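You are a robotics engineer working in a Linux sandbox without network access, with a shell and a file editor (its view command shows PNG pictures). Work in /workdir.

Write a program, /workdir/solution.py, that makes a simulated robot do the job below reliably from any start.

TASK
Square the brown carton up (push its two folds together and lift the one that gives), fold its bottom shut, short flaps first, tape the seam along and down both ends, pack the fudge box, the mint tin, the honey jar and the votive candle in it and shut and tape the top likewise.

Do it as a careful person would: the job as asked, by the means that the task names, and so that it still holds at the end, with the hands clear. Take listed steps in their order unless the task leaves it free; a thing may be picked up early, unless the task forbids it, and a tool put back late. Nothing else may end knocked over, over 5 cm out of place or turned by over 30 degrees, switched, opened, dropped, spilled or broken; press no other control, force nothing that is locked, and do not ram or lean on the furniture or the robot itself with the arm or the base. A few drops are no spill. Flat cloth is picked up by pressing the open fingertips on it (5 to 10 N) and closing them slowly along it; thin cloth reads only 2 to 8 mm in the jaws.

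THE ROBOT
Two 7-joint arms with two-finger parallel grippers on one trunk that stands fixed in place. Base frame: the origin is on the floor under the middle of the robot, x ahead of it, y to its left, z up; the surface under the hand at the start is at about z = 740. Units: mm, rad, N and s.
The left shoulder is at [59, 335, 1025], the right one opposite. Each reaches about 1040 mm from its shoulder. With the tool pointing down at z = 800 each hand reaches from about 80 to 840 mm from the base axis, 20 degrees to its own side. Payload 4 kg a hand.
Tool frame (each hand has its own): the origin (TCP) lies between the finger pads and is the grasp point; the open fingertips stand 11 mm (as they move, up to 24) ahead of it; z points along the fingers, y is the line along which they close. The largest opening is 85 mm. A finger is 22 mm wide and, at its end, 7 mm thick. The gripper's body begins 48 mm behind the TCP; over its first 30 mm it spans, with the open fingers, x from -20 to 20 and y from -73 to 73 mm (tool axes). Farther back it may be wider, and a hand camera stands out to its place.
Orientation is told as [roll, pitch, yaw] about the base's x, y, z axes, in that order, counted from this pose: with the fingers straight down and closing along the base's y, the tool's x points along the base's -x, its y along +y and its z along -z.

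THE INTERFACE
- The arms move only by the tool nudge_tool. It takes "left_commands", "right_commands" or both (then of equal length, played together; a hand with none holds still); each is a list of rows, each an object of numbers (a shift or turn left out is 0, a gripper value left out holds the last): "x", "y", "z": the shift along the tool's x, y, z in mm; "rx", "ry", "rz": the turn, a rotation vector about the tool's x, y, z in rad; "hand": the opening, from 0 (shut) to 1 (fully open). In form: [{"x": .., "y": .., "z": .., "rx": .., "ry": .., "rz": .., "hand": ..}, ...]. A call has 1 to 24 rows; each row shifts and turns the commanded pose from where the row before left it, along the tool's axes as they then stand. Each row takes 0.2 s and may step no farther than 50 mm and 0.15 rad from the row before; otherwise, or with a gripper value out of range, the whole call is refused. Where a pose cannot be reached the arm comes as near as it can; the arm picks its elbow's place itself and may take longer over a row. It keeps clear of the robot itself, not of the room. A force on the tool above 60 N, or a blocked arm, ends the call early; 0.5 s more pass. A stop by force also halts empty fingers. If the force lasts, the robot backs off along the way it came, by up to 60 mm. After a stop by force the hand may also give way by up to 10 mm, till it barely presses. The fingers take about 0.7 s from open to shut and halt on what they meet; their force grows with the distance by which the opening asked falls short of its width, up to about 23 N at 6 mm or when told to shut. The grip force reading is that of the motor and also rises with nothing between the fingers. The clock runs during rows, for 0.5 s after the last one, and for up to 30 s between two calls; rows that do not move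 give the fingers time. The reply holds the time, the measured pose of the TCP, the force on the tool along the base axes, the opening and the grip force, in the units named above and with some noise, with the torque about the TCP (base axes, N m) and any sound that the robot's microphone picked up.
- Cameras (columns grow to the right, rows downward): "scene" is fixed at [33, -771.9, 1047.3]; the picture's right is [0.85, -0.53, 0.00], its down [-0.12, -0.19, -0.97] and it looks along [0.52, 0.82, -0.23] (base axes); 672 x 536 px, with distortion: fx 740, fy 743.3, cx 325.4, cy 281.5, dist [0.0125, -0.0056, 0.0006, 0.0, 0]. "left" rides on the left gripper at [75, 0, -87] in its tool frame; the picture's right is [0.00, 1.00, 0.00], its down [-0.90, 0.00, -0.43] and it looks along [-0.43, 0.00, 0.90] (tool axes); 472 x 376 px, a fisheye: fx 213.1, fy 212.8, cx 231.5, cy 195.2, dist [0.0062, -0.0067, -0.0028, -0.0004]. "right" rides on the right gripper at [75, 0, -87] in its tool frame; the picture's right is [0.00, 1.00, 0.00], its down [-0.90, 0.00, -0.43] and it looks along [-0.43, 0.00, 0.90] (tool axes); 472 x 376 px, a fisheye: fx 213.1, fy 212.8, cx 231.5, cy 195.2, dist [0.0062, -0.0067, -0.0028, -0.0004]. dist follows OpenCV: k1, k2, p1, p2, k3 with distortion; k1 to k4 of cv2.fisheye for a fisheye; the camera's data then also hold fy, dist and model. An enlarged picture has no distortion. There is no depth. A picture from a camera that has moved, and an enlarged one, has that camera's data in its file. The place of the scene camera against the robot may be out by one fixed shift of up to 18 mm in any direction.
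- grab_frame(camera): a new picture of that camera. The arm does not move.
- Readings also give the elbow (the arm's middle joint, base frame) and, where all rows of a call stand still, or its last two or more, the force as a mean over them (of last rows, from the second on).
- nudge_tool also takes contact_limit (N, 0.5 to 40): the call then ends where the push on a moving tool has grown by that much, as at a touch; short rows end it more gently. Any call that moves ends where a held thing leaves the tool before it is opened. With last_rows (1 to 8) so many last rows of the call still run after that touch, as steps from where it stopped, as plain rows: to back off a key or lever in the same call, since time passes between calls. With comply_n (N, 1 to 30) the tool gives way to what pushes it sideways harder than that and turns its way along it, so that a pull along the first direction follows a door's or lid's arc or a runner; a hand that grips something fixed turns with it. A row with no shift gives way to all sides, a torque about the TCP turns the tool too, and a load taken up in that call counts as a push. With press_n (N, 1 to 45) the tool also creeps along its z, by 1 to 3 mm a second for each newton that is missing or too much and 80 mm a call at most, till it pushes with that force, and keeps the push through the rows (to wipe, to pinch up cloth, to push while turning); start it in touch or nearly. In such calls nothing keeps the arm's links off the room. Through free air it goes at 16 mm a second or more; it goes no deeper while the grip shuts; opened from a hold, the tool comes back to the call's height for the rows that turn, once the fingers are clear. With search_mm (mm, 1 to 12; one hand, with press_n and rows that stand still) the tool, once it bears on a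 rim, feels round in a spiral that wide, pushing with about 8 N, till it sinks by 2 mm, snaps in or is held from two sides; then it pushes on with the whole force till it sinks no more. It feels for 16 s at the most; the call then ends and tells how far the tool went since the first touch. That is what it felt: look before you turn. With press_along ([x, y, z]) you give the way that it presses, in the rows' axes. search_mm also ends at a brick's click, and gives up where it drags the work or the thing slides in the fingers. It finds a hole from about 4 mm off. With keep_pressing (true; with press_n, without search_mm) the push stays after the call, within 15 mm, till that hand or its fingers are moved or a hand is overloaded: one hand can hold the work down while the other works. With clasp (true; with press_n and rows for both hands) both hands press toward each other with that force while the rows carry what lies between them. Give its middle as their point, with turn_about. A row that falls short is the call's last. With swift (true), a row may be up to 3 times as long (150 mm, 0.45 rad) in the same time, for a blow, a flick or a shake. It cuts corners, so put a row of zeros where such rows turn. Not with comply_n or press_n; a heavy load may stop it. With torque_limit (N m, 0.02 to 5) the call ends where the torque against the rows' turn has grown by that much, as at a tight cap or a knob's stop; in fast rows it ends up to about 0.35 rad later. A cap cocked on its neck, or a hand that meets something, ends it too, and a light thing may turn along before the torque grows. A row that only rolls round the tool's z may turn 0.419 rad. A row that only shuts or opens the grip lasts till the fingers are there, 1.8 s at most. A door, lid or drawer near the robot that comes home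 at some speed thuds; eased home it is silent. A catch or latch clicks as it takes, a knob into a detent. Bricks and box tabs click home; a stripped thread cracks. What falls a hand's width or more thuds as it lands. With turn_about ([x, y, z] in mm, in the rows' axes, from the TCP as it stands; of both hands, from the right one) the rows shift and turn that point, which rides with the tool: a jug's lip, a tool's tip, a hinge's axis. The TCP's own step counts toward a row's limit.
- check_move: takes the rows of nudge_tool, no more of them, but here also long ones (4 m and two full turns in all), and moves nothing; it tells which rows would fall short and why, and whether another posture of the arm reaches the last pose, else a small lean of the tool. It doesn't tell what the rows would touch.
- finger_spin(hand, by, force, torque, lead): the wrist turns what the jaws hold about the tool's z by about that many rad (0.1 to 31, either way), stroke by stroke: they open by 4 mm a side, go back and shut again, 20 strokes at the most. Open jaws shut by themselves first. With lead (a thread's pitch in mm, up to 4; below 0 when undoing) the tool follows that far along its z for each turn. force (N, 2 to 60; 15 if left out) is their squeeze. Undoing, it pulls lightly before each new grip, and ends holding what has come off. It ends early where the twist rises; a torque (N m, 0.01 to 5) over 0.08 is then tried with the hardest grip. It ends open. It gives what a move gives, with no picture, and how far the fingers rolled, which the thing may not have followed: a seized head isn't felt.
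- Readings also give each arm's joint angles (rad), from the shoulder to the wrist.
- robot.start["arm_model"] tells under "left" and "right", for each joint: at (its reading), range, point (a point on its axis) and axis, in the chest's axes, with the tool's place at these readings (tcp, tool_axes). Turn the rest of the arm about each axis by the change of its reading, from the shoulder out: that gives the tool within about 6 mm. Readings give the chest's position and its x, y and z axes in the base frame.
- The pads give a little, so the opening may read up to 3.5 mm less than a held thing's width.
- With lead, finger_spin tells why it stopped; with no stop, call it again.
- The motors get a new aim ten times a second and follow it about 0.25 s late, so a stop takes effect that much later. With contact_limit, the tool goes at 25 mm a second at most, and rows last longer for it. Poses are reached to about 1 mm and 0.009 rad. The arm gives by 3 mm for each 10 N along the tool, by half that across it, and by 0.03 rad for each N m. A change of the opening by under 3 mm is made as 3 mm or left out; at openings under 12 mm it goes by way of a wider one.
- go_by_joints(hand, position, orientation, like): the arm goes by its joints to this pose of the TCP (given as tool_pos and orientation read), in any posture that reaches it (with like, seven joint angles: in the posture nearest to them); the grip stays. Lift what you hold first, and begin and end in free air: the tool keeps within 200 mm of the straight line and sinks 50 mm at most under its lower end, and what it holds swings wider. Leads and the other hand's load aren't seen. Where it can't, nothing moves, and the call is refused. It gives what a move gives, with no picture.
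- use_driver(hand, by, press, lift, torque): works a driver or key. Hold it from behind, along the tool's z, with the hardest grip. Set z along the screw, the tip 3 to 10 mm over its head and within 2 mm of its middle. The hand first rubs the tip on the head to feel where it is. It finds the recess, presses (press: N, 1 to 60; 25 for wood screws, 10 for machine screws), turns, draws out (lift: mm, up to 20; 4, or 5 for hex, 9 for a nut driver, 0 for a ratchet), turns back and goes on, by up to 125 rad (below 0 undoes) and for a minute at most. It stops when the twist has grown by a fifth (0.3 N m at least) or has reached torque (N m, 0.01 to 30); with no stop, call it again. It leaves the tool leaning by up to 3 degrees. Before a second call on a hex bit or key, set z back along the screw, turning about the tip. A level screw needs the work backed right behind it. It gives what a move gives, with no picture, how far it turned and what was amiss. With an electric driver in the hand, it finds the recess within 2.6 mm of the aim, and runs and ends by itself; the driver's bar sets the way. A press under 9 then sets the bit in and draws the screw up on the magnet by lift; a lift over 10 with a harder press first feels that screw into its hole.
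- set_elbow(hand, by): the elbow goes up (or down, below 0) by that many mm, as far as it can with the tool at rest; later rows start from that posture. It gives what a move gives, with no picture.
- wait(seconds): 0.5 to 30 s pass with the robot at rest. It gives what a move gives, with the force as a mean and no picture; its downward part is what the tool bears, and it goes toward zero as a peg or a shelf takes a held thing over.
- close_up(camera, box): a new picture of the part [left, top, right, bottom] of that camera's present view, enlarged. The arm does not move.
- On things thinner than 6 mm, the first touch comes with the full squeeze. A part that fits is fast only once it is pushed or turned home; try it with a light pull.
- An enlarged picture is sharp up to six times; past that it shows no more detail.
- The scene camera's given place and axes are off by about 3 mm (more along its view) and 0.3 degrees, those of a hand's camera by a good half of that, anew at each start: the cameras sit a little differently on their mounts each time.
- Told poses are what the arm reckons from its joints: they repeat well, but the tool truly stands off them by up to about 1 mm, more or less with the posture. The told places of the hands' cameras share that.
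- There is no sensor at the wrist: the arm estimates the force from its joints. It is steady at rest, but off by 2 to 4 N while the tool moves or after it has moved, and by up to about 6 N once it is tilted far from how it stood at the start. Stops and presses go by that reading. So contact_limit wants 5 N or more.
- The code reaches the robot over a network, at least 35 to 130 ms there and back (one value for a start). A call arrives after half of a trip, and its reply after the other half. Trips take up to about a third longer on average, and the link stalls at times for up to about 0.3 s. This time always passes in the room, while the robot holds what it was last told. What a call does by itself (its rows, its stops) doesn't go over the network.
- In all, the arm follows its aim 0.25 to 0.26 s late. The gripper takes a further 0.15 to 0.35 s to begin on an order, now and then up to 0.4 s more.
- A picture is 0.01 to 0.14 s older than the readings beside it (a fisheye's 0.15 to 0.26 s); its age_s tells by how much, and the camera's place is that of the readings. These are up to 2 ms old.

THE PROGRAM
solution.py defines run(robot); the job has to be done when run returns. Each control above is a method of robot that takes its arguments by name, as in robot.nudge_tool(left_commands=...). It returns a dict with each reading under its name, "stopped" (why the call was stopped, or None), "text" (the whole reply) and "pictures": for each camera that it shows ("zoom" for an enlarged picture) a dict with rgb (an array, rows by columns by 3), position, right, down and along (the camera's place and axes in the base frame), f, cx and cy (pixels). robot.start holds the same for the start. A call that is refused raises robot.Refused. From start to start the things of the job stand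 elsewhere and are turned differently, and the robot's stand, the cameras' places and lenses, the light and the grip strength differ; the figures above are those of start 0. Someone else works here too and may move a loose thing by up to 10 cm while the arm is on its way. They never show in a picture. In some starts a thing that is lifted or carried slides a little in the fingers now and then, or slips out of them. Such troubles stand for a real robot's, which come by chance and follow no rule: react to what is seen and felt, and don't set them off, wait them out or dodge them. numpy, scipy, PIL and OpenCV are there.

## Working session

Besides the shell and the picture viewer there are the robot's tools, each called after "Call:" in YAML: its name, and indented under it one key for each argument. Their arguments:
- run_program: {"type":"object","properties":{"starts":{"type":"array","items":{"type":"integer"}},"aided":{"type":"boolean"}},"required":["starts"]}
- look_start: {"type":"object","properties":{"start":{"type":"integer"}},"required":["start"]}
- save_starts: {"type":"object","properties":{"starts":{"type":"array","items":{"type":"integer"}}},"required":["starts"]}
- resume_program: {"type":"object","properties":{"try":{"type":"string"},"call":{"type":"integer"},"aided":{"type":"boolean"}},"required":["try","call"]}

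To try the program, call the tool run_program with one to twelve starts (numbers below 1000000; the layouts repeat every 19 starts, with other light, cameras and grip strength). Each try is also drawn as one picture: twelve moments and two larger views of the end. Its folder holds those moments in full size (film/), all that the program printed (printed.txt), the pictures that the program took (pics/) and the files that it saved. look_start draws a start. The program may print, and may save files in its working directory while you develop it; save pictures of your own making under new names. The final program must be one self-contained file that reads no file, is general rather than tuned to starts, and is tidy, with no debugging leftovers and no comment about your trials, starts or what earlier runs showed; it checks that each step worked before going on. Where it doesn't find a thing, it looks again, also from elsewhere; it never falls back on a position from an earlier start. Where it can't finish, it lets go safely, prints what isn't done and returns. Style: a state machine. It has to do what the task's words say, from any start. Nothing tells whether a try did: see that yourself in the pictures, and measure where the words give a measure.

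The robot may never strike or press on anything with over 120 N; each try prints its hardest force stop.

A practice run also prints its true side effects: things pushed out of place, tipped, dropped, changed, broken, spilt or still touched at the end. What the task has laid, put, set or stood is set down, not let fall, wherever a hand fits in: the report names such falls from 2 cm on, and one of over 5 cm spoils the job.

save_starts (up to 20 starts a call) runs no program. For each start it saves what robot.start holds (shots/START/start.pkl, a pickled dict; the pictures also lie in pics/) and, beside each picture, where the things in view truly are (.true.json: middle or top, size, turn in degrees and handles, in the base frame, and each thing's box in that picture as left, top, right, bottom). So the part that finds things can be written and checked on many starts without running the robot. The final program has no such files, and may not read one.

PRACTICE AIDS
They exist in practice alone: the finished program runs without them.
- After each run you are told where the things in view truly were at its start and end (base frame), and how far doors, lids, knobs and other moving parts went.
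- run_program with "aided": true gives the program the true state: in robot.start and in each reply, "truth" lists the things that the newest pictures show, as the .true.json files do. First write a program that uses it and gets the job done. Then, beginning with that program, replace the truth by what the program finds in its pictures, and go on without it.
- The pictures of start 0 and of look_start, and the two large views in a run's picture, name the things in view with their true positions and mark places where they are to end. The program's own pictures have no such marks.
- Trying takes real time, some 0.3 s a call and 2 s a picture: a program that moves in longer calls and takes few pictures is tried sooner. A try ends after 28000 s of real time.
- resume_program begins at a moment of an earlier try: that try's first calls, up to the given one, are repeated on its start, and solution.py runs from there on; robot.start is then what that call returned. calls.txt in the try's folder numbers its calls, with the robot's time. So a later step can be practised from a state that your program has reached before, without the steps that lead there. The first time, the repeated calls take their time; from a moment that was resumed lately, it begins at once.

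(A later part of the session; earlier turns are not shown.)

```bash
cd /workdir; cat src/d_job.py | sed -n 420,926p
```

```text
        hands.both([pair_at(0, 40, 70)])
        self.glance(open_form(self.end))
        hands.both([pair_at(0, 10)])
        hands.both([pair_at(angle) for angle in np.linspace(0, 156, 14)], step=14)
        hands.wait(8)
        push = max(norm(hands.force(hand)) for hand in HANDS)
        hands.both([pair_at(angle) for angle in (140, 120, 105, 90, 70)] + [pair_at(70, 0, 130)])
        if push > 24:
            raise Setback("a short flap has met something")
        return "fold_long"

    def fold_long(self):
        """Fold both long flaps down over the short ones; they spring back to a roof."""
        hands = self.hands
        self.locate_at_station(roof_form(self.end, 0.0))
        carton = self.carton

        def finger(side, angle, clear):
            hinge = carton.at(side * (HALF_WIDTH - BOARD), side * 16, TOP[self.end] - BOARD)
            down = turn(carton.t, side * 10 * min(1, angle / 45)) @ turn(carton.n, -side * 30) @ -Z
            return self.flap_finger(hinge, -side * carton.n, frame(down, side * carton.n), angle, 56, clear)

        def pair_at(angle, clear=0.0, lift=0.0):
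            return [raised(finger(side, angle, clear), lift + BOARD * sin(angle)) for side in (1, -1)]
        hands.both([pair_at(0, 25, 70)])
        self.glance(roof_form(self.end, 0.0))
        hands.both([pair_at(0, 10)])
        if not hands.both([pair_at(angle) for angle in np.linspace(0, 97, 10)], step=12, touch=30):
            self.resume = "fold_short"
            raise Setback("a long flap has met a short one")
        hands.wait(4)
        hands.both([pair_at(angle) for angle in (80, 65, 50, 35)] + [pair_at(35, 20, 90)])
        if min(self.locate(roof_form(self.end, 50.0))) < 35:
            raise Setback("a long flap has not stayed folded")
        self.tick(f"fold the {self.end} shut")
        return "spot_gun"

    # ------------------------------------------------------------ taping

    def gun_grasp(self, swing=0.0, lift=0.0):
        """The pose that holds the gun's handle, lifted about the roller by the angle of swing."""
        gun, point = self.gun, self.gun_hold.point
        n, t, z = rested(point, self.gun_rest)
        grip = gun.at(n, t, max(z + 7, TABLE + 30) + lift)
        return grip + (150 - point[0]) * (gun.n * (1 - cos(swing)) + Z * sin(swing)), frame(-Z, -gun.n)

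    def gun_carried(self):
        return self.hands.eased("right", (vec(480, self.carton.y - 350, TABLE + 430), frame(-Z, X)))

    def swing_gun_clear(self):
        """Take the hanging gun away from the carton, and only then turn it."""
        position, axes = self.gun_carried()
        self.hands.go(right=[(position, self.hands.aim["right"][1]), (position, axes)], spin=7)

    def over_gun(self, lift):
        return self.hands.eased("right", (*self.gun_grasp(0, lift), 55))

    def spot_gun(self):
        """Bring the right hand over the gun till that is seen lying flat where it is expected."""
        hands, self.resume = self.hands, "seek_gun"
        self.gun_rest, self.gun_hold = "flat", MIDDLE_HOLD
        for lift in (160, 230, 160, 195):
            hands.go([self.parked("left")], [self.over_gun(300), self.over_gun(lift)])
            place, rest = find_gun(hands.look("right"), self.gun, 220)
            if rest == "flat":
                before, self.gun = self.gun, place
                if place.close_to(before, 20, 8):
                    return "tape"
            elif rest:
                break
        raise Setback("the tape gun does not lie where it did")

    def seek_gun(self):
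        """Look for the gun all over the table, and from nearer at how it rests."""
        for views in self.overviews():
            rough, _ = find_gun(views, self.carton, 650)
            for shift in (110 * Y, -110 * Y, -90 * X) if rough else ():
                place, rest = find_gun(self.look_down(rough.at(0, 0, TABLE) + shift, 380), rough, 150)
                if place:
                    self.gun, self.gun_rest = place, rest
                    return {"flat": "spot_gun", "flipped": "flip_gun"}.get(rest, "topple_gun")
        raise Setback("the tape gun is not found")

    def topple_gun(self):
        """Take the gun that stands on its edge by its roll, bring it into the open and lay it on its plate."""
        hands, self.resume = self.hands, "spot_gun"
        n, _, hub = rested(GUN_ROLL, self.gun_rest)
        side = np.sign(GUN_RESTS[self.gun_rest][0])
        start = Place(*self.gun.at(n, 0, 0)[:2], self.gun.yaw)
        spot = Place(450, self.carton.y - 355, 230 - 90 * side)

        def pose(place, angle=0.0, back=0.0):
            rotation = turn(place.n, -side * angle)
            reach = rotation @ (Z * (hub - TABLE + 36 + back) - side * 24 * place.t)
            return place.at(0, side * 24, TABLE + angle / 5) + reach, rotation @ frame(-Z, -side * place.n)
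        hands.go(right=[hands.eased("right", (*pose(start, 0, 230), FULL_OPENING)), pose(start, 0, 60)])
        self.feel_down("right", pose(start), "beside the tape roll")
        hands.grip("right", 0)
        hands.go(right=[pose(place, 0, 20) for place in (start, Place(spot.x, spot.y, start.yaw), spot)], step=20)
        hands.elbow_to("right")
        hands.go(right=[pose(spot, angle) for angle in range(0, 49, 8)], step=10)
        hands.grip("right", FULL_OPENING)
        hands.go(right=[pose(spot, 48, 55)], step=8)
        hands.go(right=[hands.eased("right", pose(spot, 0, 230))])
        self.gun = Place(*spot.at(-n, side * 75, 0)[:2], spot.yaw)
        return "spot_gun"

    def handle_grasp(self, facing):
        """The waypoint at the resting gun's handle, leaning if it must; facing is 1 for the camera over the roll."""
        things, arm, gun = self.all_but(GUN), self.hands.arms["right"], self.gun

        def pose(tilt, lean):
            axes = turn(gun.n, tilt) @ turn(gun.t, lean) @ frame(-Z, facing * gun.n)
            return self.gun_grasp(0, abs(tilt) / 5)[0], axes, 55

        def cost(angles):
            return arm.strain([pose(*angles)]) + 3 * lack(things.room(*pose(*angles)), 10) + abs(angles[0])
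        return pose(*min(product((0, -15, 15), (0, -15, 15, -30, 30)), key=cost))

    def high_over(self, pose, lift):
        return self.hands.eased("right", (pose[0] + Z * lift, plumb(pose[1])))

    def flip_gun(self):
        """Let the gun that lies upside down hang by its handle's end, and lay it on its other face."""
        hands, self.gun_hold, self.resume = self.hands, END_HOLD, "spot_gun"
        pose = self.handle_grasp(1)
        hands.go(right=[self.high_over(pose, 300), raised(pose, 70)])
        self.feel_down("right", pose, "beside the gun's handle")
        self.shut_on_gun()
        hands.go(right=[self.high_over(pose, 380)], step=20)
        self.swing_gun_clear()
        self.return_gun()
        return "spot_gun"

    def feel_down(self, hand, waypoint, where):
        self.hands.true_up()
        if not self.hands.go(**{hand: [waypoint]}, touch=10):
            raise Setback(f"the fingers met something {where}")

    def shut_on_gun(self):
        hands = self.hands
        hands.grip("right", 0)
        if not 15 < hands.opening("right") < 28:
            hands.grip("right", 55)
            raise Setback("the fingers did not shut on the gun's handle")
        hands.load["right"], self.gun_home = GUN, self.gun_home or self.gun

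    def take_gun(self):
        hands, pose = self.hands, self.handle_grasp(-1)
        hands.go(right=[hands.eased("right", raised(pose, 160))])
        for lift in (50, 0):
            self.feel_down("right", raised(pose, lift), "beside the gun's handle")
            place = place_by_handle(hands.look("right"), self.gun)
            if not place or not self.gun.close_to(place, 11, 4):
                raise Setback("the tape gun has been moved")
        self.shut_on_gun()
        hands.go(right=[self.high_over(pose, 150)], step=15)
        hands.go(right=[self.high_over(pose, 360)])

    def tip_gun(self):
        """With the left hand, tip the gun in the right one till its handle rests on the palm."""
        hands, grip = self.hands, vec(470, -340, TABLE + 450)

        def finger(droop, clear=0.0):
            ahead, up = Y * cos(droop) - Z * sin(droop), Y * sin(droop) + Z * cos(droop)
            return tip_at(grip + 127 * ahead + (17 + clear) * up - 15 * X, frame(-Y - Z, X))
        hands.go(right=[(grip, frame(-Z, -Y))], spin=7)
        hands.go([raised(hands.aim["left"], 190), finger(0, 60), finger(0, 10)])
        hands.go([finger(droop) for droop in np.linspace(0, GUN_HANG[3], 6)], step=12)
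        hands.go([finger(GUN_HANG[3], 120)])
        self.swing_gun_clear()

    def carry_gun(self):
        try:
            self.hands.go(right=[self.gun_carried()], spin=7)
        except OutOfReach:
            self.hands.go_by_joints("right", *self.gun_carried())

    def return_gun(self):
        """Stand the hanging gun on its roller where it came from, and lay its handle down.

        One that was taken upside down is first swung past plumb.
        """
        hands, droop = self.hands, self.gun_hold.droop
        self.carry_gun()
        if self.gun_rest == "flipped":
            position, axes = self.gun_carried()
            hands.go(right=[hands.eased("right", (position, turn(Y, -70) @ axes))], spin=7)
            hands.wait(2)
            self.carry_gun()
        self.gun, self.gun_rest = self.gun_home, "flat"
        high = hands.eased("right", self.gun_grasp(droop, 420 - 5 * droop))
        hands.go(right=[high, self.gun_grasp(droop, 28)], spin=7)
        hands.go(right=[self.gun_grasp(swing) for swing in np.arange(droop - 2, -1, -10)], step=15)
        hands.load["right"] = self.gun_home = None
        hands.grip("right", 55)
        hands.go(right=[self.gun_grasp(0, 80), self.over_gun(300)])

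    def roller_at(self, along, height, pitch):
        """The right hand's waypoint with the gun's roller there, from the middle of the seam."""
        carton, hang = self.carton, gun_axes(self.gun_hang[3])
        axes = turn(carton.n, pitch) @ np.column_stack([-Z, -carton.t, -carton.n]) @ hang.T
        return carton.at(0, along, TOP[self.end] + height) - axes @ (self.gun_hang[:3] + hang @ GUN_ROLLER), axes

    def measure_gun(self):
        """See with the left camera how the gun hangs in the right hand."""
        hands, carton = self.hands, self.carton
        self.gun_hang = vec(*GUN_HANG)
        pose = self.roller_at(-250, TABLE + 130 - TOP[self.end], 0)
        middle = carton.at(0, -200, TABLE + 250)
        for rise in (40, 28):
            back = carton.t * cos(rise) + Z * sin(rise)
            hands.go([(middle + back * 200 - carton.n * CAMERA_OUT, frame(-back, carton.n), FULL_OPENING)],
                     [raised(pose, 60), pose], spin=7)
            result = fit(hands.look("left"), held_gun_shape(*hands.pose("right")), GUN_HANG, (15, 1, 15, 8),
                         WIDE_REACHES)
            if result.support > 0.4 and np.all(np.abs(result.values - GUN_HANG) < (25, 5, 25, 12)):
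                self.gun_hang = result.values
                hands.true_up()
                return
        raise Setback("the gun is not seen in the hand")

    def holding_flaps(self, along, height, opening):
        """The left hand's waypoint with a finger on either side of the seam."""
        carton = self.carton
        return tip_at(carton.at(0, along, TOP[self.end] + height),
                      frame(-Z * cos(20) - carton.t * sin(20), -carton.t), opening)

    def bracing(self, height):
        """The left hand's waypoint on the far flap, out of the way of the gun."""
        carton, things, poses = self.carton, Obstacles(self.surroundings()), []
        for azimuth in (35, 30, 25):
            axes = frame(-(carton.t * cos(azimuth) + carton.n * sin(azimuth)) * cos(33) - Z * sin(33), Z)
            poses.append(tip_at(carton.at(58, 75, TOP[self.end] - 13) + axes[:, 0] * 10, axes))
        best = min(poses, key=lambda pose: lack(things.room(*pose), 10)
                   + self.hands.arms["left"].strain([pose]))
        return raised(best, height + 13)

    def lay_tape(self):
        """Roll the tape up the right end, along the seam and down the left end, and cut it."""
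        hands, carton, edge = self.hands, self.carton, HALF_LENGTH
        deeper = np.zeros(3)

        def roll(rows, **options):
            hands.go(right=[(position + deeper, axes) for position, axes in (self.roller_at(*row) for row in rows)],
                     **options)

        def bear(row, way, force):
            for _ in range(3):
                missing = force + hands.force("right") @ way
                if -7 < missing < 2:
                    break
                deeper[:] += way * np.clip(missing, -1, 4)
                roll([row], step=5)
        hands.go([self.holding_flaps(30, 150, 75), self.holding_flaps(0, 85, 75)],
                 [self.roller_at(-200, 40, 30), self.roller_at(-160, -45, 56)], spin=7)
        hands.true_up()
        hands.go([self.holding_flaps(0, height, opening) for height, opening in (
            (50, 75), (42, 62), (42, 62), (28, 62), (28, 44), (28, 44), (28, 44), (12, 44),
            (12, 26), (12, 26), (12, 26), (-10, 26))], step=8)
        hands.sounds.clear()
        roll([(-134, -45, 56)], step=20)
        roll([(-118, -45, 56)], step=5)
        bear((-118, -45, 56), carton.t, 7)
        roll([(-118, -4, 56)], step=8)
        if not hands.heard("rip"):
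            raise Setback("the tape has not taken on the end wall")
        deeper[:] /= 2
        roll([(-120, 6, 52), (-119, 12, 44), (-110, 12, 34), (-100, 8, 28), (-90, 6, 25)], step=12, spin=5.7)
        deeper[:] = 0
        bear((-90, 6, 25), -Z, 8)
        roll([(-60, 6, 20)], step=12)
        hands.go([self.holding_flaps(0, 25, 40), self.holding_flaps(50, 60, 40), self.bracing(60), self.bracing(10)])
        hands.elbow_to("left", TABLE + 300)
        hands.elbow_to("right")
        hands.go([self.bracing(-13)], step=6)
        for row in ((0, 6, 15), (40, 6, 11)):
            roll([row], step=14)
            bear(row, -Z, 8)
            hands.elbow_to("right")
        for rows in ([(80, 7, 5)], [(105, 9, -10), (113, 10, -25)]):
            roll(rows, step=14, spin=5.7)
            hands.elbow_to("right")
        roll([(edge + 12 * sin(a), 12 * cos(a), pitch) for a, pitch in ((30, -35), (60, -42), (90, -48))],
             step=15, spin=5.7)
        hands.sounds.clear()
        roll([(116, -8, -50), (112, -14, -50), (110, -28, -50)], step=6)
        bear((110, -28, -50), -carton.t, 5 if hands.heard("rip") else 9)
        with suppress(OutOfReach):
            roll([(110, -50, -50)], step=6)
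        roll([(120, -50, -46), (126, -50, -36), (134, -50, -26)], step=10, spin=4.6)
        roll([(170, -30, -26)], step=15)
        roll([(170, 60, -10), (-100, 120, 10)])
        hands.go([self.bracing(60)])
        self.resume = "check_tape"
        if not hands.heard("snap"):
            raise Setback("the tape was not heard to part")

    def tape(self):
        """Take the gun, tape the seam unless that is done, and lay the gun back where it was."""
        self.resume = "spot_gun"
        self.take_gun()
        if f"tape the {self.end}" not in self.done:
            self.tip_gun()
            self.see_carton("left", roof_form(self.end, 60.0))
            if not self.at_station():
                self.resume = "stand_back"
                raise Setback("the carton has been pushed off its station")
            self.measure_gun()
            self.lay_tape()
        self.return_gun()
        return "check_tape"

    def stand_back(self):
        self.locate_at_station(roof_form(self.end, 60.0))
        return "spot_gun"

    def check_tape(self):
        """See that the tape lies along the whole seam and down both ends."""
        hands, level = self.hands, TOP[self.end]
        self.locate(roof_form(self.end, 90.0))
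        carton = self.carton
        parts = {"seam": (hands.look("right")[0], np.arange(-100, 101, 5), (level,))}
        hands.both([[above(carton.at(0, SIDE[hand] * 270, level), 170) for hand in HANDS]])
        for hand, view in zip(HANDS, hands.look(*HANDS)):
            parts[hand + " end"] = view, (SIDE[hand] * HALF_LENGTH,), level - np.arange(12, 33, 4)
        for name, (view, ts, zs) in parts.items():
            if taped_share(view, carton, ts, zs) < 0.97:
                self.resume = "spot_gun"
                raise Setback(f"the tape does not lie on the {name}")
        self.tick(f"tape the {self.end}")
        if self.gun_home:
            return "spot_gun"
        return "turn_over" if self.end == "bottom" else "finish"

    # ------------------------------------------------------------ packing

    def grip_height(self, good):
        """How high over a good's foot the TCP holds it."""
        return max(good.height - 28, 4) + (4 if good.length else 0) + finger_length(good.width)

    def leaning(self, good, camera):
        """The hand's axes at a good: it leans to the camera's side or away, as it will in the carton."""
        return frame(-Z * cos(good.lean) + np.sign(good.slot[1]) * camera * sin(good.lean), camera)

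    def pick_pose(self, good, yaw):
        return self.goods[good.name].at(0, 0, TABLE + self.grip_height(good)), self.leaning(good, heading(yaw))

    def place_pose(self, good, lift):
        """The pose with the good that high over its slot; higher up it is over the carton's middle."""
        carton, (across, along), share = self.carton, good.slot, np.clip((170 - lift) / 120, 0, 1)
        tilt = good.tilt * share
        height = 1.5 * BOARD + lift + self.grip_height(good) * cos(tilt) + good.width / 2 * sin(abs(tilt))
        return (carton.at(across * share, along, TABLE + height),
                turn(carton.t, -tilt) @ self.leaning(good, -np.sign(along) * carton.t))

    def room_to_pick(self, good, things, yaw):
        pose = self.pick_pose(good, yaw)
        return min(things.room(*raised(pose, z), good.width + 22) for z in (0, 40, 80, 120))

    def choose_grasp(self, good):
        """The hand and the yaw with the most room about the good, within reach and unlike those that missed."""
        things, place = self.all_but(good), self.goods[good.name]
        inside = [self.place_pose(good, lift) for lift in (50, CARRY_LIFT)]

        def cost(grasp):
            arm, pose = self.hands.arms[grasp[0]], self.pick_pose(good, grasp[1])
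            strain = arm.strain([pose, raised(pose, CARRY_LIFT), *inside])
            roll = abs(arm.roll(*pose) - arm.middle_roll)
            misses = sum(abs(wrap(grasp[1] - yaw)) < 50 for yaw in self.missed)
            return (lack(self.room_to_pick(good, things, grasp[1]), 15) + 2 * strain + 5 * misses
                    + roll / 25 + lack(150, roll) / 3 - SIDE[grasp[0]])
        return min(product(HANDS, (place.yaw, place.yaw + 180) if good.length else range(0, 360, 15)), key=cost)

    def make_way(self, hand):
        """Lift both hands over the open carton, and take the other one aside."""
        hands, other = self.hands, HANDS[hand == "left"]
        hands.both([[hands.shifted(h, Z * lack(hands.aim[h][0][2], TABLE + CARRY_LIFT + 20)) for h in HANDS]])
        hands.go(**{other: [self.aside(other)]})

    def approach(self, good):
        """Bring a hand over the good till it is seen where it is expected; gives the hand and its yaw."""
        hands = self.hands
        for _ in range(4):
            hand, yaw = self.choose_grasp(good)
            pose = (*self.pick_pose(good, yaw), FULL_OPENING)
            room = self.room_to_pick(good, self.all_but(good), yaw)
            self.make_way(hand)
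            hands.go(**{hand: [raised(pose, CARRY_LIFT), raised(pose, 100 if room > LEAST_ROOM else CARRY_LIFT)]})
            before = self.goods.pop(good.name)
            place = find_good(hands.look(hand), good, before, 170, self.all_but(good))
            if not place:
                self.missed.append(yaw)
                raise Setback(f"the {good.name} is not where it was")
            self.goods[good.name] = place
            if place.close_to(before, 15, 15 if good.length else 90):
                return hand, yaw + wrap(place.yaw - yaw, 180) if good.length else yaw
        raise Setback(f"the {good.name} is not seen twice in one place")

    def pick(self, good):
        """Take the good from the table; gives the hand that holds it."""
        hands, (hand, yaw) = self.hands, self.approach(good)
        if self.room_to_pick(good, self.all_but(good), yaw) < LEAST_ROOM:
            self.resume = "drag_good"
            raise Setback(f"the {good.name} cannot be grasped where it lies")
        self.missed.append(yaw)
        place = self.goods[good.name]
        pose = self.lifted_from = self.pick_pose(good, yaw)
        for lift in (45, 0):
            self.feel_down(hand, (*raised(pose, lift), good.width + 22), "at the " + good.name)
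            result = settle(hands.look(hand), good_shape(good), place, least=0.4)
            if not result or not place.close_to(Place(*result.values), 10, 8 if good.length else 90):
                raise Setback(f"the {good.name} has been moved")
        hands.grip(hand, 0)
        if abs(hands.opening(hand) - good.width) > 5:
            hands.grip(hand, good.width + 22)
            raise Setback(f"the fingers did not shut on the {good.name}")
        hands.load[hand], self.missed = good.name, []
        hands.go(**{hand: [raised(pose, 40), raised(pose, CARRY_LIFT)]}, step=35)
        return hand

    def drag_good(self):
        """With a fingertip on its top, draw the next good to where there is room to grasp it."""
        hands, good, self.resume, self.missed = self.hands, self.next_good(), "pack", []
        things, top = self.all_but(good), self.goods[good.name].at(0, 0, TABLE + good.height)

        def pose(yaw, distance, lift):
            away = heading(yaw)
            return tip_at(top + away * distance + Z * lift, frame(-Z * cos(28) - away * sin(28), away))

        def cost(drag):
            arm, yaw = hands.arms[drag[0]], drag[1]
            way = [pose(yaw, distance, lift) for distance, lift in ((0, 200), (0, 100), (0, 5), (DRAG, 5))]
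            goal = top + heading(yaw) * DRAG - Z * good.height / 2
            return (5 * lack(min(things.room(*waypoint) for waypoint in way), 10) + 2 * arm.strain(way)
                    + lack(things.distance(goal[None])[0], 100) + 2 * lack(goal[0], NEAR_EDGE + 80)
                    + lack(150, abs(arm.roll(*way[2][:2]) - arm.middle_roll)))
        hand, yaw = min(product(HANDS, range(0, 360, 15)), key=cost)
        self.make_way(hand)
        hands.go(**{hand: [hands.eased(hand, pose(yaw, 0, 200)), pose(yaw, 0, 75)]})
        hands.true_up()
        if hands.go(**{hand: [pose(yaw, 0, -6)]}, touch=6):
            raise Setback(f"the finger has not met the {good.name}")
        lift = hands.aim[hand][0][2] - pose(yaw, 0, 0)[0][2] - 2.5
        hands.go(**{hand: [pose(yaw, 0, lift), pose(yaw, DRAG, lift)]}, step=8)
        hands.go(**{hand: [pose(yaw, DRAG, 100)]})
        self.goods[good.name] = Place(*(top + heading(yaw) * DRAG)[:2], self.goods[good.name].yaw)
        return "pack"

    def put_back(self, hand):
        """Set a good down where it was taken from."""
        hands, pose = self.hands, self.lifted_from
        hands.go(**{hand: [raised(pose, CARRY_LIFT), raised(pose, 70)]})
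        hands.go(**{hand: [pose]}, touch=9)
        hands.load[hand] = None
        hands.grip(hand, hands.opening(hand) + 22)
        hands.go(**{hand: [raised(pose, CARRY_LIFT)]})

    def next_good(self):
        return next((good for good in GOODS if "pack the " + good.name not in self.done), None)

    def seek_good(self):
        """Look for the next good all over the table, and then in the carton."""
        good = self.next_good()
        for views in self.overviews():
            place = find_good(views, good, Place(470, self.carton.y + 150), 500, self.all_but(good))
            if place:
                self.goods[good.name] = place
                return "pack"
        self.locate(open_form("top"))
        if not lies_inside(self.hands.look("right")[0], good, self.carton):
            raise Setback(f"the {good.name} is not found")
        self.tick("pack the " + good.name)
        return "pack"

    def pack(self):
        """Put the next good into the carton."""
        hands, good = self.hands, self.next_good()
        if not good:
            return "fold_short"
        if good.name not in self.goods:
            return "seek_good"
        if len(self.missed) > 2:
            return "drag_good"
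        hand = self.pick(good)
        self.see_carton(hand, open_form("top"))
        way = [self.place_pose(good, lift) for lift in (CARRY_LIFT, 170, 50, 1)]
        hands.go(**{hand: way[:1]})
        hands.true_up()
        if not hands.go(**{hand: way[1:]}, touch=9) and hands.aim[hand][0][2] > way[-1][0][2] + 18:
            raise Setback(f"the {good.name} met something on its way into the carton")
        hands.load[hand] = None
        del self.goods[good.name]
        hands.grip(hand, good.width + 8)
        hands.go(**{hand: way[-2::-1]}, step=30)
        if not lies_inside(self.see_carton(hand, open_form("top")), good, self.carton):
            raise Setback(f"the {good.name} is not seen in the carton")
        self.tick("pack the " + good.name)
        return "pack"

    def finish(self):
        self.hands.both([[self.parked(hand) for hand in HANDS]])
        return None


def run(robot):
    Job(robot).run()
```

```bash
cd /workdir; cat src/c_motion.py
```

```text
# ---------------------------------------------------------------- motion

class Arm:
    """What one arm can reach."""

    def __init__(self, start, hand):
        model, chest = start["arm_model"][hand], np.array(start["chest axes"], float)
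        self.shoulder = model["point"][1] @ chest + start["chest position"]
        self.roll_sense = np.sign(np.dot(model["axis"][6], model["tool_axes"][2]))
        self.middle_roll = 12.0 * SIDE[hand]

    def roll(self, position, orientation):
        """How far the wrist is rolled in a pose with the fingers down and the elbow up."""
        roll = bearing(self.wrist(position, orientation)) - bearing(orientation[:, 0])
        return self.middle_roll + wrap(roll - self.middle_roll)

    def wrist(self, position, orientation, *_):
        """Where the wrist is in that pose, from the shoulder."""
        return position - orientation[:, 2] * WRIST_BACK - self.shoulder

    def bend(self, position, orientation, *_):
        """How far the wrist is bent in that pose, with the elbow up."""
        wrist = self.wrist(position, orientation)
        up, _, outward = frame(wrist, Z).T
        along = min(1.0, (wrist @ wrist + FOREARM ** 2 - UPPER_ARM ** 2) / (2 * FOREARM * norm(wrist)))
        forearm = outward * along - up * math.sqrt(max(0.0, 1 - along ** 2))
        return math.degrees(math.acos(np.clip(forearm @ orientation[:, 2], -1, 1)))

    def strain(self, waypoints):
        """By how much the wrist comes too near to the shoulder or too far from it, or bends too far."""
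        distances = [norm(self.wrist(*waypoint)) for waypoint in waypoints]
        return (lack(min(distances), FULL_REACH[0]) + lack(FULL_REACH[1], max(distances))
                + 3 * lack(FULL_BEND, max(self.bend(*waypoint) for waypoint in waypoints)))

    def eased(self, waypoint):
        """The waypoint, shifted level as far as it takes to be within easy reach."""
        wrist = self.wrist(*waypoint)
        level = np.clip(norm(wrist[:2]), *np.sqrt(lack(wrist[2] ** 2, np.square(EASY_REACH))))
        return (waypoint[0] + (level / norm(wrist[:2]) - 1) * wrist * (1, 1, 0), *waypoint[1:])


class Leg:
    """The way between two waypoints: a straight line, a swing of the fingers and a twist about them."""

    def __init__(self, start, end):
        self.start, self.end = start, end
        axis = np.cross(start[1][:, 2], end[1][:, 2])
        self.axis = axis if norm(axis) > 1e-9 else X
        self.swing = math.degrees(math.atan2(norm(axis), start[1][:, 2] @ end[1][:, 2]))
        self.twist = bearing((turn(self.axis, self.swing) @ start[1]).T @ end[1][:, 0])
        self.length = norm(end[0] - start[0])

    @property
    def angle(self):
        return math.hypot(self.swing, self.twist)

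    def pose(self, share):
        return (self.start[0] + (self.end[0] - self.start[0]) * share,
                turn(self.axis, self.swing * share) @ self.start[1] @ turn(Z, self.twist * share), *self.end[2:])


class Hands:
    """Both arms, moved through waypoints in the base frame."""

    def __init__(self, robot):
        self.robot, self.reading = robot, robot.start
        self.arms = {hand: Arm(robot.start, hand) for hand in HANDS}
        self.aim = {hand: self.pose(hand) for hand in HANDS}
        self.zero = {hand: np.zeros(3) for hand in HANDS}
        self.load = dict.fromkeys(HANDS)
        self.table = {}
        self.sounds = []

    def pose(self, hand):
        orientation = Rotation.from_euler("xyz", self.reading[hand + "_orientation"]).as_matrix()
        return np.array(self.reading[hand + "_tool_pos"], float), orientation @ TOOL_AT_REST

    def opening(self, hand):
        return float(np.clip(self.reading[hand + "_width"], 0, FULL_OPENING))

    def force(self, hand):
        """The force on the tool since the last true_up."""
        return np.array(self.reading[hand + "_ft_force"], float) - self.zero[hand]

    def true_up(self, *hands):
        """In free air: take the measured pose for the aim and the measured force for none."""
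        for hand in hands or HANDS:
            position, orientation = self.pose(hand)
            askew = Rotation.from_matrix(orientation.T @ self.aim[hand][1]).magnitude() > 0.015
            self.aim[hand] = position, orientation if askew else self.aim[hand][1]
            self.zero[hand] = np.array(self.reading[hand + "_ft_force"], float)

    def wait(self, seconds):
        self.take(self.robot.wait(seconds=seconds))

    def take(self, reading):
        self.reading = reading
        self.sounds += re.findall(r"heard: ([^\n]*)", reading["text"])

    def heard(self, sound):
        return any(sound in line for line in self.sounds)

    def view(self, hand, picture):
        view = View(picture, self.table.get(hand), *self.pose(hand), self.opening(hand), bool(self.load[hand]))
        self.table[hand] = view.reference
        return view

    def look(self, *hands):
        self.wait(0.5)
        return [self.view(hand, self.robot.grab_frame(camera=hand)["pictures"][hand]) for hand in hands]

    def grip(self, hand, opening):
        self.go(**{hand: [(*self.aim[hand], opening)]})
        self.wait(0.5)

    def joints(self, hand):
        return np.array(self.reading[hand + "_joint angles"], float)

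    def astray(self, hand):
        """Whether an arm with its fingers down is far from its usual posture."""
        return np.any(np.abs(self.joints(hand) - USUAL_POSTURE) > POSTURE_SLACK)

    def go_by_joints(self, hand, position, orientation):
        """Bring the hand to a pose in free air, with the arm in its usual posture."""
        angles = Rotation.from_matrix(orientation @ TOOL_AT_REST).as_euler("xyz")
        self.take(self.robot.go_by_joints(hand=hand, position=position.tolist(), orientation=angles.tolist(),
                                          like=USUAL_POSTURE))
        self.true_up(hand)

    def elbow_to(self, hand, height=math.inf):
        """Swing an elbow towards that height, or to the top; one order takes it only part of the way."""
        for _ in range(3):
            before = self.reading[hand + "_elbow"][2]
            if abs(height - before) < 12:
                return
            with suppress(self.robot.Refused):
                self.take(self.robot.set_elbow(hand=hand, by=float(np.clip(height - before, -150, 150))))
            if abs(self.reading[hand + "_elbow"][2] - before) < 12:
                return

    def eased(self, hand, waypoint):
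        return self.arms[hand].eased(waypoint)

    def strain(self, pairs):
        return sum(self.arms[hand].strain(way) for hand, way in zip(HANDS, zip(*pairs)))

    def shifted(self, hand, shift, *opening):
        return (self.aim[hand][0] + shift, self.aim[hand][1], *opening)

    def both(self, pairs, **options):
        """Go through pairs of (left, right) waypoints."""
        return self.go([pair[0] for pair in pairs], [pair[1] for pair in pairs], **options)

    def reach(self, pair):
        """Go to a pair of waypoints in stages, and lift an elbow that swings out till its wrist straightens."""
        legs = [self.legs(hand, [waypoint])[0] for hand, waypoint in zip(HANDS, pair)]
        for share in (1 / 3, 2 / 3, 1):
            self.both([[leg.pose(share) for leg in legs]])
            for hand in HANDS:
                if abs(self.joints(hand)[5]) < 1:
                    self.elbow_to(hand)

    def go(self, left=(), right=(), step=48.0, spin=8.3, touch=None):
        """Go through the waypoints, the hands reaching their k-th ones together.

        No row is longer than step or turns by more than spin. With touch, a push of that
        many N ends the move, and the result is False.
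        """
        legs = {hand: self.legs(hand, way) for hand, way in zip(HANDS, (left, right)) if len(way)}
        poses = {hand: [] for hand in legs}
        for together in zip_longest(*legs.values()):
            count = max(max(1, math.ceil(max(leg.length / step, leg.angle / spin) - 1e-6))
                        for leg in together if leg)
            for hand, leg in zip(legs, together):
                poses[hand] += [leg.pose((k + 1) / count) if leg else poses[hand][-1] for k in range(count)]
        return self.play(poses, touch)

    def legs(self, hand, way):
        """The legs between the waypoints: the long way round where the wrist's stop is between."""
        arm, legs = self.arms[hand], []
        roll = arm.roll_sense * math.degrees(self.joints(hand)[6])
        for start, end in zip([self.aim[hand], *way], way):
            leg = Leg(start, end)
            roll += leg.twist
            if end[1][2, 2] < -0.8:
                wanted = arm.roll(*end[:2])
                turns = round((wanted - roll) / 360)
                if leg.angle > 40:
                    leg.twist, roll = leg.twist + 360 * turns, wanted
                else:
                    roll = wanted - 360 * turns
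            legs.append(leg)
        return legs

    def rows(self, hand, poses):
        """The rows that lead from the hand's aim through the poses."""
        rows = []
        for position, orientation, *opening in poses:
            here, axes = self.aim[hand]
            change = [*axes.T @ (position - here), *Rotation.from_matrix(axes.T @ orientation).as_rotvec()]
            rows.append(dict(zip(("x", "y", "z", "rx", "ry", "rz"), map(float, change))))
            if opening:
                rows[-1]["hand"] = min(1.0, opening[0] / FULL_OPENING)
            self.aim[hand] = position, orientation
        return rows

    def play(self, poses, touch):
        """Send the poses, 24 to a call; a row that falls a little short does not end the move."""
        for first in range(0, max(map(len, poses.values()), default=0), 24):
            commands = {hand + "_commands": self.rows(hand, way[first:first + 24]) for hand, way in poses.items()}
            self.take(self.robot.nudge_tool(**commands, **({"contact_limit": touch} if touch else {})))
            stop = self.reading["stopped"] or ""
            short = re.search(r".*out of reach.*short by (\S+) mm and (\S+) rad.*", self.reading["text"])
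            if not (stop or short):
                continue
            aims = self.aim
            self.aim = {hand: self.pose(hand) if stop or hand in poses else aims[hand] for hand in HANDS}
            if touch and "as much as was asked" in stop:
                return False
            if stop and "left the tool" not in stop:
                raise Setback(stop)
            if not stop and (float(short[1]) > 8 or float(short[2]) > 0.05):
                raise OutOfReach(short[0])
            self.wait(0.5)
            self.check_loads()
            played = first + int(re.search(r"row (\d+)", stop or short[0])[1]) - bool(stop)
            return self.go(**{hand: poses[hand][played:] if hand in poses else [aims[hand]] for hand in HANDS},
                           touch=touch)
        self.check_loads()
        return True

    def check_loads(self):
        for hand, load in self.load.items():
            if load and self.opening(hand) < 8:
                self.load[hand] = None
                raise Setback(f"the {load} slipped out of the {hand} hand")


def above(point, distance, yaw=0.0, opening=FULL_OPENING):
    """The waypoint that has a hand's camera that far over the point."""
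    return (point + Z * (distance - CAMERA_BACK) - heading(yaw) * CAMERA_OUT,
            frame(-Z, heading(yaw)), opening)


def clasp(point, along, gap, camera, slant):
    """Both shut hands at the carton's end walls, their fingers slanted about the camera's side."""
    outward, pair = np.cross(camera, along), []
    for side in (1, -1):
        axes = frame(-side * along * cos(slant) - outward * sin(slant), camera)
        upper_edge = 7 * (outward * cos(slant) - side * along * sin(slant))
        pair.append(tip_at(point + side * along * (HALF_LENGTH + gap) + 7 * outward - upper_edge, axes))
    return pair
```

```bash
cd /workdir/dev; cat fw.py; cat tl.py; python3 fw.py 080 | head -60
```

```text
import re,glob,sys
for f in sorted(sum((glob.glob('/workdir/runs/%03d_start*/log.txt'%int(r)) for r in sys.argv[1:]),[])):
    L=open(f).read().split('\n'); rows=[]
    for i,l in enumerate(L):
        if l.startswith('STATE'): end=l.split()[2][0]
        m=re.match(r' #\d+ t\d+ lay_tape:(\d+)\s+R F\[(\S+) (\S+) (\S+)\] e\[(\S+) (\S+) (\S+)\]',l)
        if m: rows.append((int(m[1]),int(m[3]),int(m[6]),'rip' in L[i+1]))
        if 'TXT heard: snap' in l and len(rows)>12:
            ns=sorted({r[0] for r in rows}); first=[r for r in rows if ns[2]<=r[0]<=ns[2]+2]
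            last=[r for r in rows if ns[-1]-9<=r[0]<=ns[-1]-2]
            s=lambda R:' '.join('%d/%d%s'%(r[1],r[2],'r' if r[3] else '') for r in R)
            print(f.split('start')[1][:-8]+end,s(first),'|',s(last)); rows=[]
from va import *
import re
# tape tails: rectified pictures of both end walls at each check_tape
ims=[]
for d in sorted(sum((glob.glob('/workdir/runs/%03d_start%s'%(int(sys.argv[1]),k)) for k in (sys.argv[2].split(',') if len(sys.argv)>2 else '*')),[])):
    L=open(d+'/log.txt').read().split('\n'); end=None
    for i,l in enumerate(L):
        if l.startswith('STATE'): end=l.split()[2]
        m=re.match(r'\s+fit roof_shape \[([^\]]*)\]',l)
        if m: c=Place(*np.array(m.group(1).split(),float)[:3])
        if l.startswith('   taped') and ' pic ' in L[i-1]:
            n=int(re.match(r' #(\d+)',L[i-1]).group(1)); row=[]
            for h in HANDS:
                v=loadf(d+'/v_%03d_%s.pkl'%(n,h))
                g=c.world(slab(np.arange(-60,60,1.),(SIDE[h]*HALF_LENGTH,),TOP[end]-np.arange(-10,100,1.))).reshape(120,110,3).transpose(1,0,2)
                im=v.sample('rgb',g).clip(0,255).astype(np.uint8).copy()
                for z in(0,25,50,75): im[10+z,:8]=(255,0,255)
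                row.append(im)
            im=np.hstack(row); cv2.putText(im,d.split('start')[1]+end[0],(95,105),0,.5,(255,255,255)); ims.append(np.pad(im,((2,2),(2,6),(0,0))))
save(ims,5)
120b -8/-7 -6/-6r | 0/0 6/3r 7/3r 0/0
120t -7/-6r | -2/0r -1/1 -1/1 2/1r 2/1 2/1 0/0 6/5r
121b -6/-4r | 1/0 8/4r 7/4r 3/0
121t -6/-6r | -4/0r -3/1 1/0r 0/0 0/0 0/-1 7/4r
122b -7/-4r | 0/1 5/5r 7/5r 0/-1
122t -21/-15 -18/-14 -17/-13 6/3r | 4/6 -3/-1 -2/0 -1/2 -1/0 -1/0
122t -4/-4r | 6/6 5/3 3/2 4/2 4/3 1/1 6/3 1/1 8/6r 6/5r 2/1
123b -6/-4r | -1/0r -1/0 0/0 -3/0r -3/0 -3/0 2/4r 2/4 3/4r 3/4
123t -6/-3r | 1/2 -3/0 2/4r 2/3 3/5
124b -6/-4r | 3/0 7/3r 7/3r 2/-1
124t -5/-4r | 6/-1 9/4r 9/3r 4/0
125b -5/-3r | -2/-1 4/2r 4/2r 0/-1
125t -4/-3r | -2/-1r -1/1 -1/1 0/0r 0/0 0/0 -1/0 4/3r
126b -7/-5r | -2/1 6/5r 4/4r 0/1
126t -8/-5r | -3/1r -3/2 -3/2 -1/0r 0/1 0/1 -1/0 6/6r
127b -7/-4r | 1/1 8/4r 7/4r 1/0
127t -7/-4r | 3/0 9/4r 9/4r 2/-1
128b -5/-4r | 0/1 7/3r 6/4r 1/0
128t -7/-4r | -1/1 5/5r 5/5r -1/1
129b -5/-4r | 0/1r 0/1 0/1r 1/2 -2/1 2/5r 4/5r
129t -6/-4r | -3/0 2/5r 4/5r 2/5r
130b -8/-4r | -5/0r -4/0 -2/0r 0/0 1/0 -4/0 3/3r 2/4 5/5r
130t -6/-5r | -2/0 4/5r 4/5r 1/0
131b -5/-4r | -2/0 3/3r 2/3r -2/-1
131t -5/-4r | -4/-1r -4/-1 -2/0r 0/0 -3/-1 4/3r
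```

```bash
cd /workdir; cat src/a_base.py
```

```text
"""Square up a flat carton, tape its bottom, pack four goods into it and tape its top.

Lengths are in mm, angles in degrees and forces in N. A waypoint is (position, orientation)
or (position, orientation, opening). The job is the state machine in class Job.
"""
import math
import re
from collections import Counter, namedtuple
from contextlib import suppress
from functools import partial
from itertools import product, zip_longest

import cv2
import numpy as np
from scipy.spatial import ConvexHull
from scipy.spatial.transform import Rotation

X, Y, Z = np.eye(3)
HANDS = ("left", "right")
SIDE = {"left": 1, "right": -1}
TABLE, NEAR_EDGE = 740.0, 205.0
FULL_OPENING = 85.0
TOOL_AT_REST = np.diag([-1.0, 1.0, -1.0])
CAMERA_OUT, CAMERA_BACK = 75.0, 87.0
UPPER_ARM, FOREARM, WRIST_BACK = 420.0, 315.0, 309.0
FULL_BEND = 108.0
USUAL_POSTURE = [-0.3, 0.3, -0.4, 1.5, 0.0, 1.3, 0.0]
POSTURE_SLACK = [1.3, math.inf, 1.1, math.inf, 1.3, 1.0, math.inf]
EASY_REACH, FULL_REACH = (300.0, 660.0), (280.0, 705.0)

BOARD = 3.5
FLAP = 75.0
HALF_LENGTH, HALF_WIDTH, HALF_TUBE = 113.5, 78.5, 125.5
FLAT_HALF_LENGTH, FLAT_THICKNESS = 185.0, 10.0
TOP = {"bottom": TABLE + 180.0, "top": TABLE + 106.0}

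# Where the gun's handle is held, and how steeply the gun then hangs.
Hold = namedtuple("Hold", "point droop")
MIDDLE_HOLD, END_HOLD = Hold(np.array([-70.0, -17.0, 0.0]), 42.0), Hold(np.array([-130.0, -17.0, 0.0]), 62.0)
GUN_ROLL = np.array([35.0, 7.5, 0.0])
GUN_ROLLER = np.array([141.0, -50.0, 0.0])
GUN_HANG = (-59.0, 17.5, 60.5, 45.4)

# How the gun can rest: its turn about its length, its nose's rise and its middle's height.
GUN_RESTS = {"flat": (0, 0, 29.0), "flipped": (180, 4, 27.0),
             "on its roller": (90, 7, 46.0), "on its roll": (-90, 21, 48.0)}

# Up to the height that is shiny, a good mirrors the table. The slot is (across, along) in the
# carton. To keep clear of the walls the hand tilts across the carton and leans along it.
Good = namedtuple("Good", "name length width height shiny slot tilt lean")
GOODS = (
    Good("fudge box", 92.0, 50.0, 30.0, 0.0, (-27.0, 14.0), -17.0, 11.0),
    Good("mint tin", None, 52.0, 25.0, 15.0, (-14.0, -68.0), -10.0, 15.0),
    Good("honey jar", None, 44.0, 42.0, 0.0, (30.0, 26.0), 19.0, 7.0),
    Good("votive candle", None, 44.0, 39.0, 0.0, (30.0, -26.0), 19.0, 7.0),
)
UNDERSIDES = {"mint tin": "bare tin"}

# How the carton is opened: its angle, how far it is rolled on the table, the squeeze, where its
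# lowest fold lies, how far the backing finger reaches past its fold, and both fingers' leans.
Bend = namedtuple("Bend", "opened rolled squeeze hinge overlap back_lean lift_lean")
LIFTING = ((8, 8, 14, -35, 0, 0, 4), (12, 12, 10, -35, 0, 0, 4), (20, 20, 6, -37, 0, 0, 4))
OPENING = ((25, 12, 6, -45, 0, 0, 4), (30, 0, 5, -55, 0, 0, 4), (45, 0, 4, -65, 2, 8, 4),
           (60, 0, 4, -75, 6, 16, 6), (75, 0, 4, -75, 12, 20, 14), (90, 2, 4, -75, 20, 22, 28),
           (105, 15, 4, -75, 20, 20, 32), (120, 30, 4, -75, 20, 18, 32), (130, 40, 4, -75, 20, 15, 32),
           (135, 45, 7, -75, 20, 15, 32))
EASING = ((120, 30, 3, -75, 20, 18, 32), (105, 15, 2, -75, 20, 20, 32), (90, 3, 0, -75, 20, 22, 30),
          (75, 3, -3, -75, 20, 22, 25))

# A colour is a stretch in (log R/G, log G/B) relative to the table's, a radius about it,
# and a range of log brightness.
COLOURS = {
    "table": ((0.0, 0.0), (0.02, 0.02), 0.10, (-1.6, 1.0)),
    "card": ((0.36, 0.12), (0.54, 0.55), 0.14, (-2.0, 1.0)),
    "tape": ((0.54, 0.58), (0.64, 0.90), 0.20, (-1.6, 1.0)),
    "handle": ((-0.28, 0.15), (-0.42, 0.24), 0.16, (-1.6, 0.3)),
    "rubber": ((0.15, -0.20), (0.20, -0.05), 0.25, (-4.0, -0.8)),
    "paper": ((0.16, -0.16), (0.22, -0.07), 0.12, (-0.4, 1.0)),
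    "fudge box": ((0.45, -0.10), (1.30, -0.18), 0.18, (-2.0, 0.5)),
    "mint tin": ((-0.25, 0.27), (-1.20, 0.58), 0.22, (-1.4, 0.6)),
    "bare tin": ((0.11, -0.22), (0.20, -0.05), 0.14, (-0.5, 1.0)),
    "honey jar": ((0.36, 0.65), (0.44, 1.00), 0.20, (-1.4, 0.6)),
    "votive candle": ((0.17, -0.14), (0.23, -0.03), 0.12, (-0.1, 1.0)),
}


class Setback(Exception):
    """A step did not work."""


class OutOfReach(Setback):
    """An arm fell short of its waypoint."""


# ---------------------------------------------------------------- geometry

def vec(*values):
    return np.array(values, float)


def norm(v):
    return float(np.linalg.norm(v))


def unit(v):
    return np.asarray(v, float) / np.linalg.norm(v, axis=-1, keepdims=True)


def sin(degrees):
    return math.sin(math.radians(degrees))


def cos(degrees):
    return math.cos(math.radians(degrees))


def wrap(degrees, period=360.0):
    return (degrees + period / 2) % period - period / 2


def heading(degrees):
    return vec(cos(degrees), sin(degrees), 0)


def bearing(v):
    return math.degrees(math.atan2(v[1], v[0]))


def turn(axis, degrees):
    return cv2.Rodrigues(unit(axis) * math.radians(degrees))[0]


def frame(z, x):
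    """The tool's axes with the fingers along z and the camera towards x."""
    z = unit(z)
    x = unit(x - z * (x @ z))
    return np.column_stack([x, np.cross(z, x), z])


def plumb(axes):
    """The axes, swung by the shortest way till the fingers point down."""
    return Rotation.align_vectors([-Z], [axes[:, 2]])[0].as_matrix() @ axes


def finger_length(opening):
    """How far the fingertips stand ahead of the TCP."""
    return math.sqrt(56.8 ** 2 - (37.06 - (FULL_OPENING - opening) / 2) ** 2) - 32.04


def tip_at(point, axes, opening=0.0):
    """The waypoint that has the fingertips at the point."""
    return point - axes[:, 2] * finger_length(opening), axes, opening


def raised(waypoint, height):
    return (waypoint[0] + Z * height, *waypoint[1:])


def lack(value, wanted):
    return np.maximum(0.0, wanted - value)


class Place:
    """A spot on the table, with the axes n (at the yaw) and t (to the left of n)."""

    def __init__(self, x, y, yaw=0.0):
        self.x, self.y, self.yaw = float(x), float(y), float(yaw)
        self.n, self.t = heading(yaw), heading(yaw + 90)
        self.foot = vec(x, y, 0)

    @property
    def values(self):
        return self.x, self.y, self.yaw

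    def at(self, n, t, z):
        return self.foot + self.n * n + self.t * t + Z * z

    def world(self, points):
        return self.foot + np.asarray(points, float) @ np.array([self.n, self.t, Z])

    def local(self, points):
        return (points - self.foot) @ np.column_stack([self.n, self.t, Z])

    def towards(self, other, share):
        return Place(*(a + (b - a) * share for a, b in zip(self.values, other.values)))

    def close_to(self, other, distance, angle):
        return norm(self.foot - other.foot) <= distance and abs(wrap(self.yaw - other.yaw, 180)) <= angle


# ---------------------------------------------------------------- shapes
# A shape is a function of (x, y, yaw, ...) that gives convex parts as (points, colour).

def slab(ns, ts, zs):
    return np.array([(n, t, z) for n in ns for t in ts for z in zs], float)


def block(half_n, half_t, z0, z1):
    return slab((-half_n, half_n), (-half_t, half_t), (z0, z1))


def drum(centre, radius, z0, z1):
    return np.array([centre + heading(a) * radius + Z * z
                     for a in range(0, 360, 10) for z in (z0, z1)])


def flat_shape(x, y, yaw):
    return [(Place(x, y, yaw).world(block(half_n, half_t, TABLE, TABLE + FLAT_THICKNESS)), "card")
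            for half_n, half_t in ((HALF_TUBE, FLAT_HALF_LENGTH - 3), (HALF_TUBE - FLAP, FLAT_HALF_LENGTH))]


def tube_shape(x, y, yaw, height, skew):
    """The squared carton on its side; the place is that of its upper face."""
    points = block(HALF_TUBE, HALF_LENGTH, TABLE, TABLE + height)
    points[:, 1] += (TABLE + height - points[:, 2]) * sin(skew)
    return [(Place(x, y, yaw).world(points), "card")]


def open_shape(end):
    """The standing carton with all four upper flaps up."""
    rim = TOP[end] + FLAP - BOARD

    def shape(x, y, yaw, skew=0.0):
        points = np.vstack([block(HALF_WIDTH, HALF_LENGTH, TABLE, TOP[end] - 2 * BOARD),
                            block(HALF_WIDTH, HALF_LENGTH - 6, rim, rim),
                            block(HALF_WIDTH - 6, HALF_LENGTH, rim - BOARD, rim - BOARD)])
        points[:, 1] += points[:, 0] * sin(skew)
        return [(Place(x, y, yaw).world(points), "card")]
    return shape


def roof_shape(end):
    """The standing carton with its short flaps down and its long flaps at two angles."""
    hinge = TOP[end] - BOARD

    def shape(x, y, yaw, far=90.0, near=90.0):
        parts = [block(HALF_WIDTH, HALF_LENGTH, TABLE, hinge - 1)]
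        for side, angle in ((1, far), (-1, near)):
            parts.append(np.array([
                (side * (HALF_WIDTH - BOARD - r * sin(angle) + d * cos(angle)), t,
                 hinge + r * cos(angle) + d * sin(angle))
                for r in (0, FLAP) for d in (0, BOARD) for t in (3.5 - HALF_LENGTH, HALF_LENGTH - 3.5)]))
        return [(Place(x, y, yaw).world(part), "card") for part in parts]
    return shape


# A form of the carton: its shape, that shape's further values, and its outline from above.
Form = namedtuple("Form", "name shape extra half_sizes level")
FLAT = Form("flat", flat_shape, (), (HALF_TUBE, FLAT_HALF_LENGTH), TABLE + FLAT_THICKNESS)
TUBE = Form("squared up", tube_shape, (2 * HALF_WIDTH, 0.0), (HALF_TUBE, HALF_LENGTH), TABLE + 2 * HALF_WIDTH)


def open_form(end):
    return Form("open", open_shape(end), (0.0,), (HALF_WIDTH, HALF_LENGTH), TOP[end] + FLAP - BOARD)


def roof_form(end, angle):
    return Form("folded", roof_shape(end), (angle, angle), (HALF_WIDTH, HALF_LENGTH), TOP[end])


def good_shape(good):
    if good.length:
        points = block(good.length / 2, good.width / 2, TABLE, TABLE + good.height)
    else:
        points = drum(0 * X, good.width / 2, TABLE + good.shiny, TABLE + good.height)
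    return lambda x, y, yaw=0.0: [(Place(x, y, yaw).world(points), "not table")]


GUN_PARTS = ((drum(GUN_ROLL, 54, -24, 24), "tape"),
             (slab((-153, -22), (-27, -7), (-16, 16)), "handle"),
             (drum(GUN_ROLLER, 12, -27, 27), "rubber"))
HELD_GUN_PARTS = ((np.vstack([GUN_PARTS[0][0], drum(GUN_ROLLER, 12, -24, 24)]), "tape"), GUN_PARTS[1])
GUN_PLATE = np.array([(n, t, z) for n, t in ((-40, 21), (66, 21), (148, -47), (140, -57), (-40, -35))
                      for z in (-29, -25)], float)


def rested(points, rest):
    """Points of the gun in the frame of the place where it rests in that way."""
    roll, rise, height = GUN_RESTS[rest]
    return points @ (turn(Y, -rise) @ turn(X, roll)).T + Z * (TABLE + height)


def gun_shape(rest):
    """The resting gun. Its plate is a mirror, of no colour, and only hides other parts."""
    parts = GUN_PARTS if rest == "flat" else (*GUN_PARTS, (GUN_PLATE, None))
    return lambda x, y, yaw: [(Place(x, y, yaw).world(rested(points, rest)), colour) for points, colour in parts]


def handle_shape(x, y, yaw):
    """The gun lying flat, with only its handle to go by: the side of its roll mirrors the table."""
    return [(points, colour if colour == "handle" else None) for points, colour in gun_shape("flat")(x, y, yaw)]


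def gun_axes(droop):
    """The hanging gun's axes in the tool's frame."""
    return np.column_stack([vec(-cos(droop), 0, sin(droop)), Y, vec(-sin(droop), 0, -cos(droop))])


def held_gun_shape(position, axes):
    """The gun in a hand, as a function of its middle in the tool's frame and its droop."""
    def shape(x, y, z, droop):
        return [(position + (points @ gun_axes(droop).T + vec(x, y, z)) @ axes.T, colour)
                for points, colour in HELD_GUN_PARTS]
    return shape


def leaflet_shape(x, y, yaw):
    points = np.vstack([slab((0, 192), (-210, 210), (TABLE,)), slab((136,), (-210, 210), (TABLE + 266,))])
    return [(Place(x, y, yaw).world(points), "paper")]


def hand_balls(opening):
    """Balls (x, y, z, radius) in the tool's frame that hold the hand and its wrist."""
    half, end = opening / 2, finger_length(opening)
    balls = [(0, 0, -90, 45), (0, 0, -140, 45), (0, 0, -200, 48), (0, 0, -260, 50), (0, 0, -309, 55),
             (78, 0, -90, 22), (-42, 0, -110, 22)]
    for s in (1, -1):
        balls += [(0, s * (half + 3), end - 11, 11), (0, s * (half + 6), end - 30, 13),
                  (0, s * (half * 0.6 + 22), -40, 18), (0, s * (41 + half * 0.3), -72, 20),
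                  (60, s * 25, -165, 25)]
    return np.array(balls, float)


class Obstacles:
    """Convex parts to keep a hand clear of."""

    def __init__(self, parts):
        self.faces = [np.unique(ConvexHull(points).equations.round(4), axis=0) for points, _ in parts]

    def distance(self, points):
        return np.min([(points @ f[:, :3].T + f[:, 3]).max(axis=1) for f in self.faces], axis=0)

    def room(self, position, axes, opening=0.0):
        balls = hand_balls(opening)
        return float((self.distance(position + balls[:, :3] @ axes.T) - balls[:, 3]).min())
```

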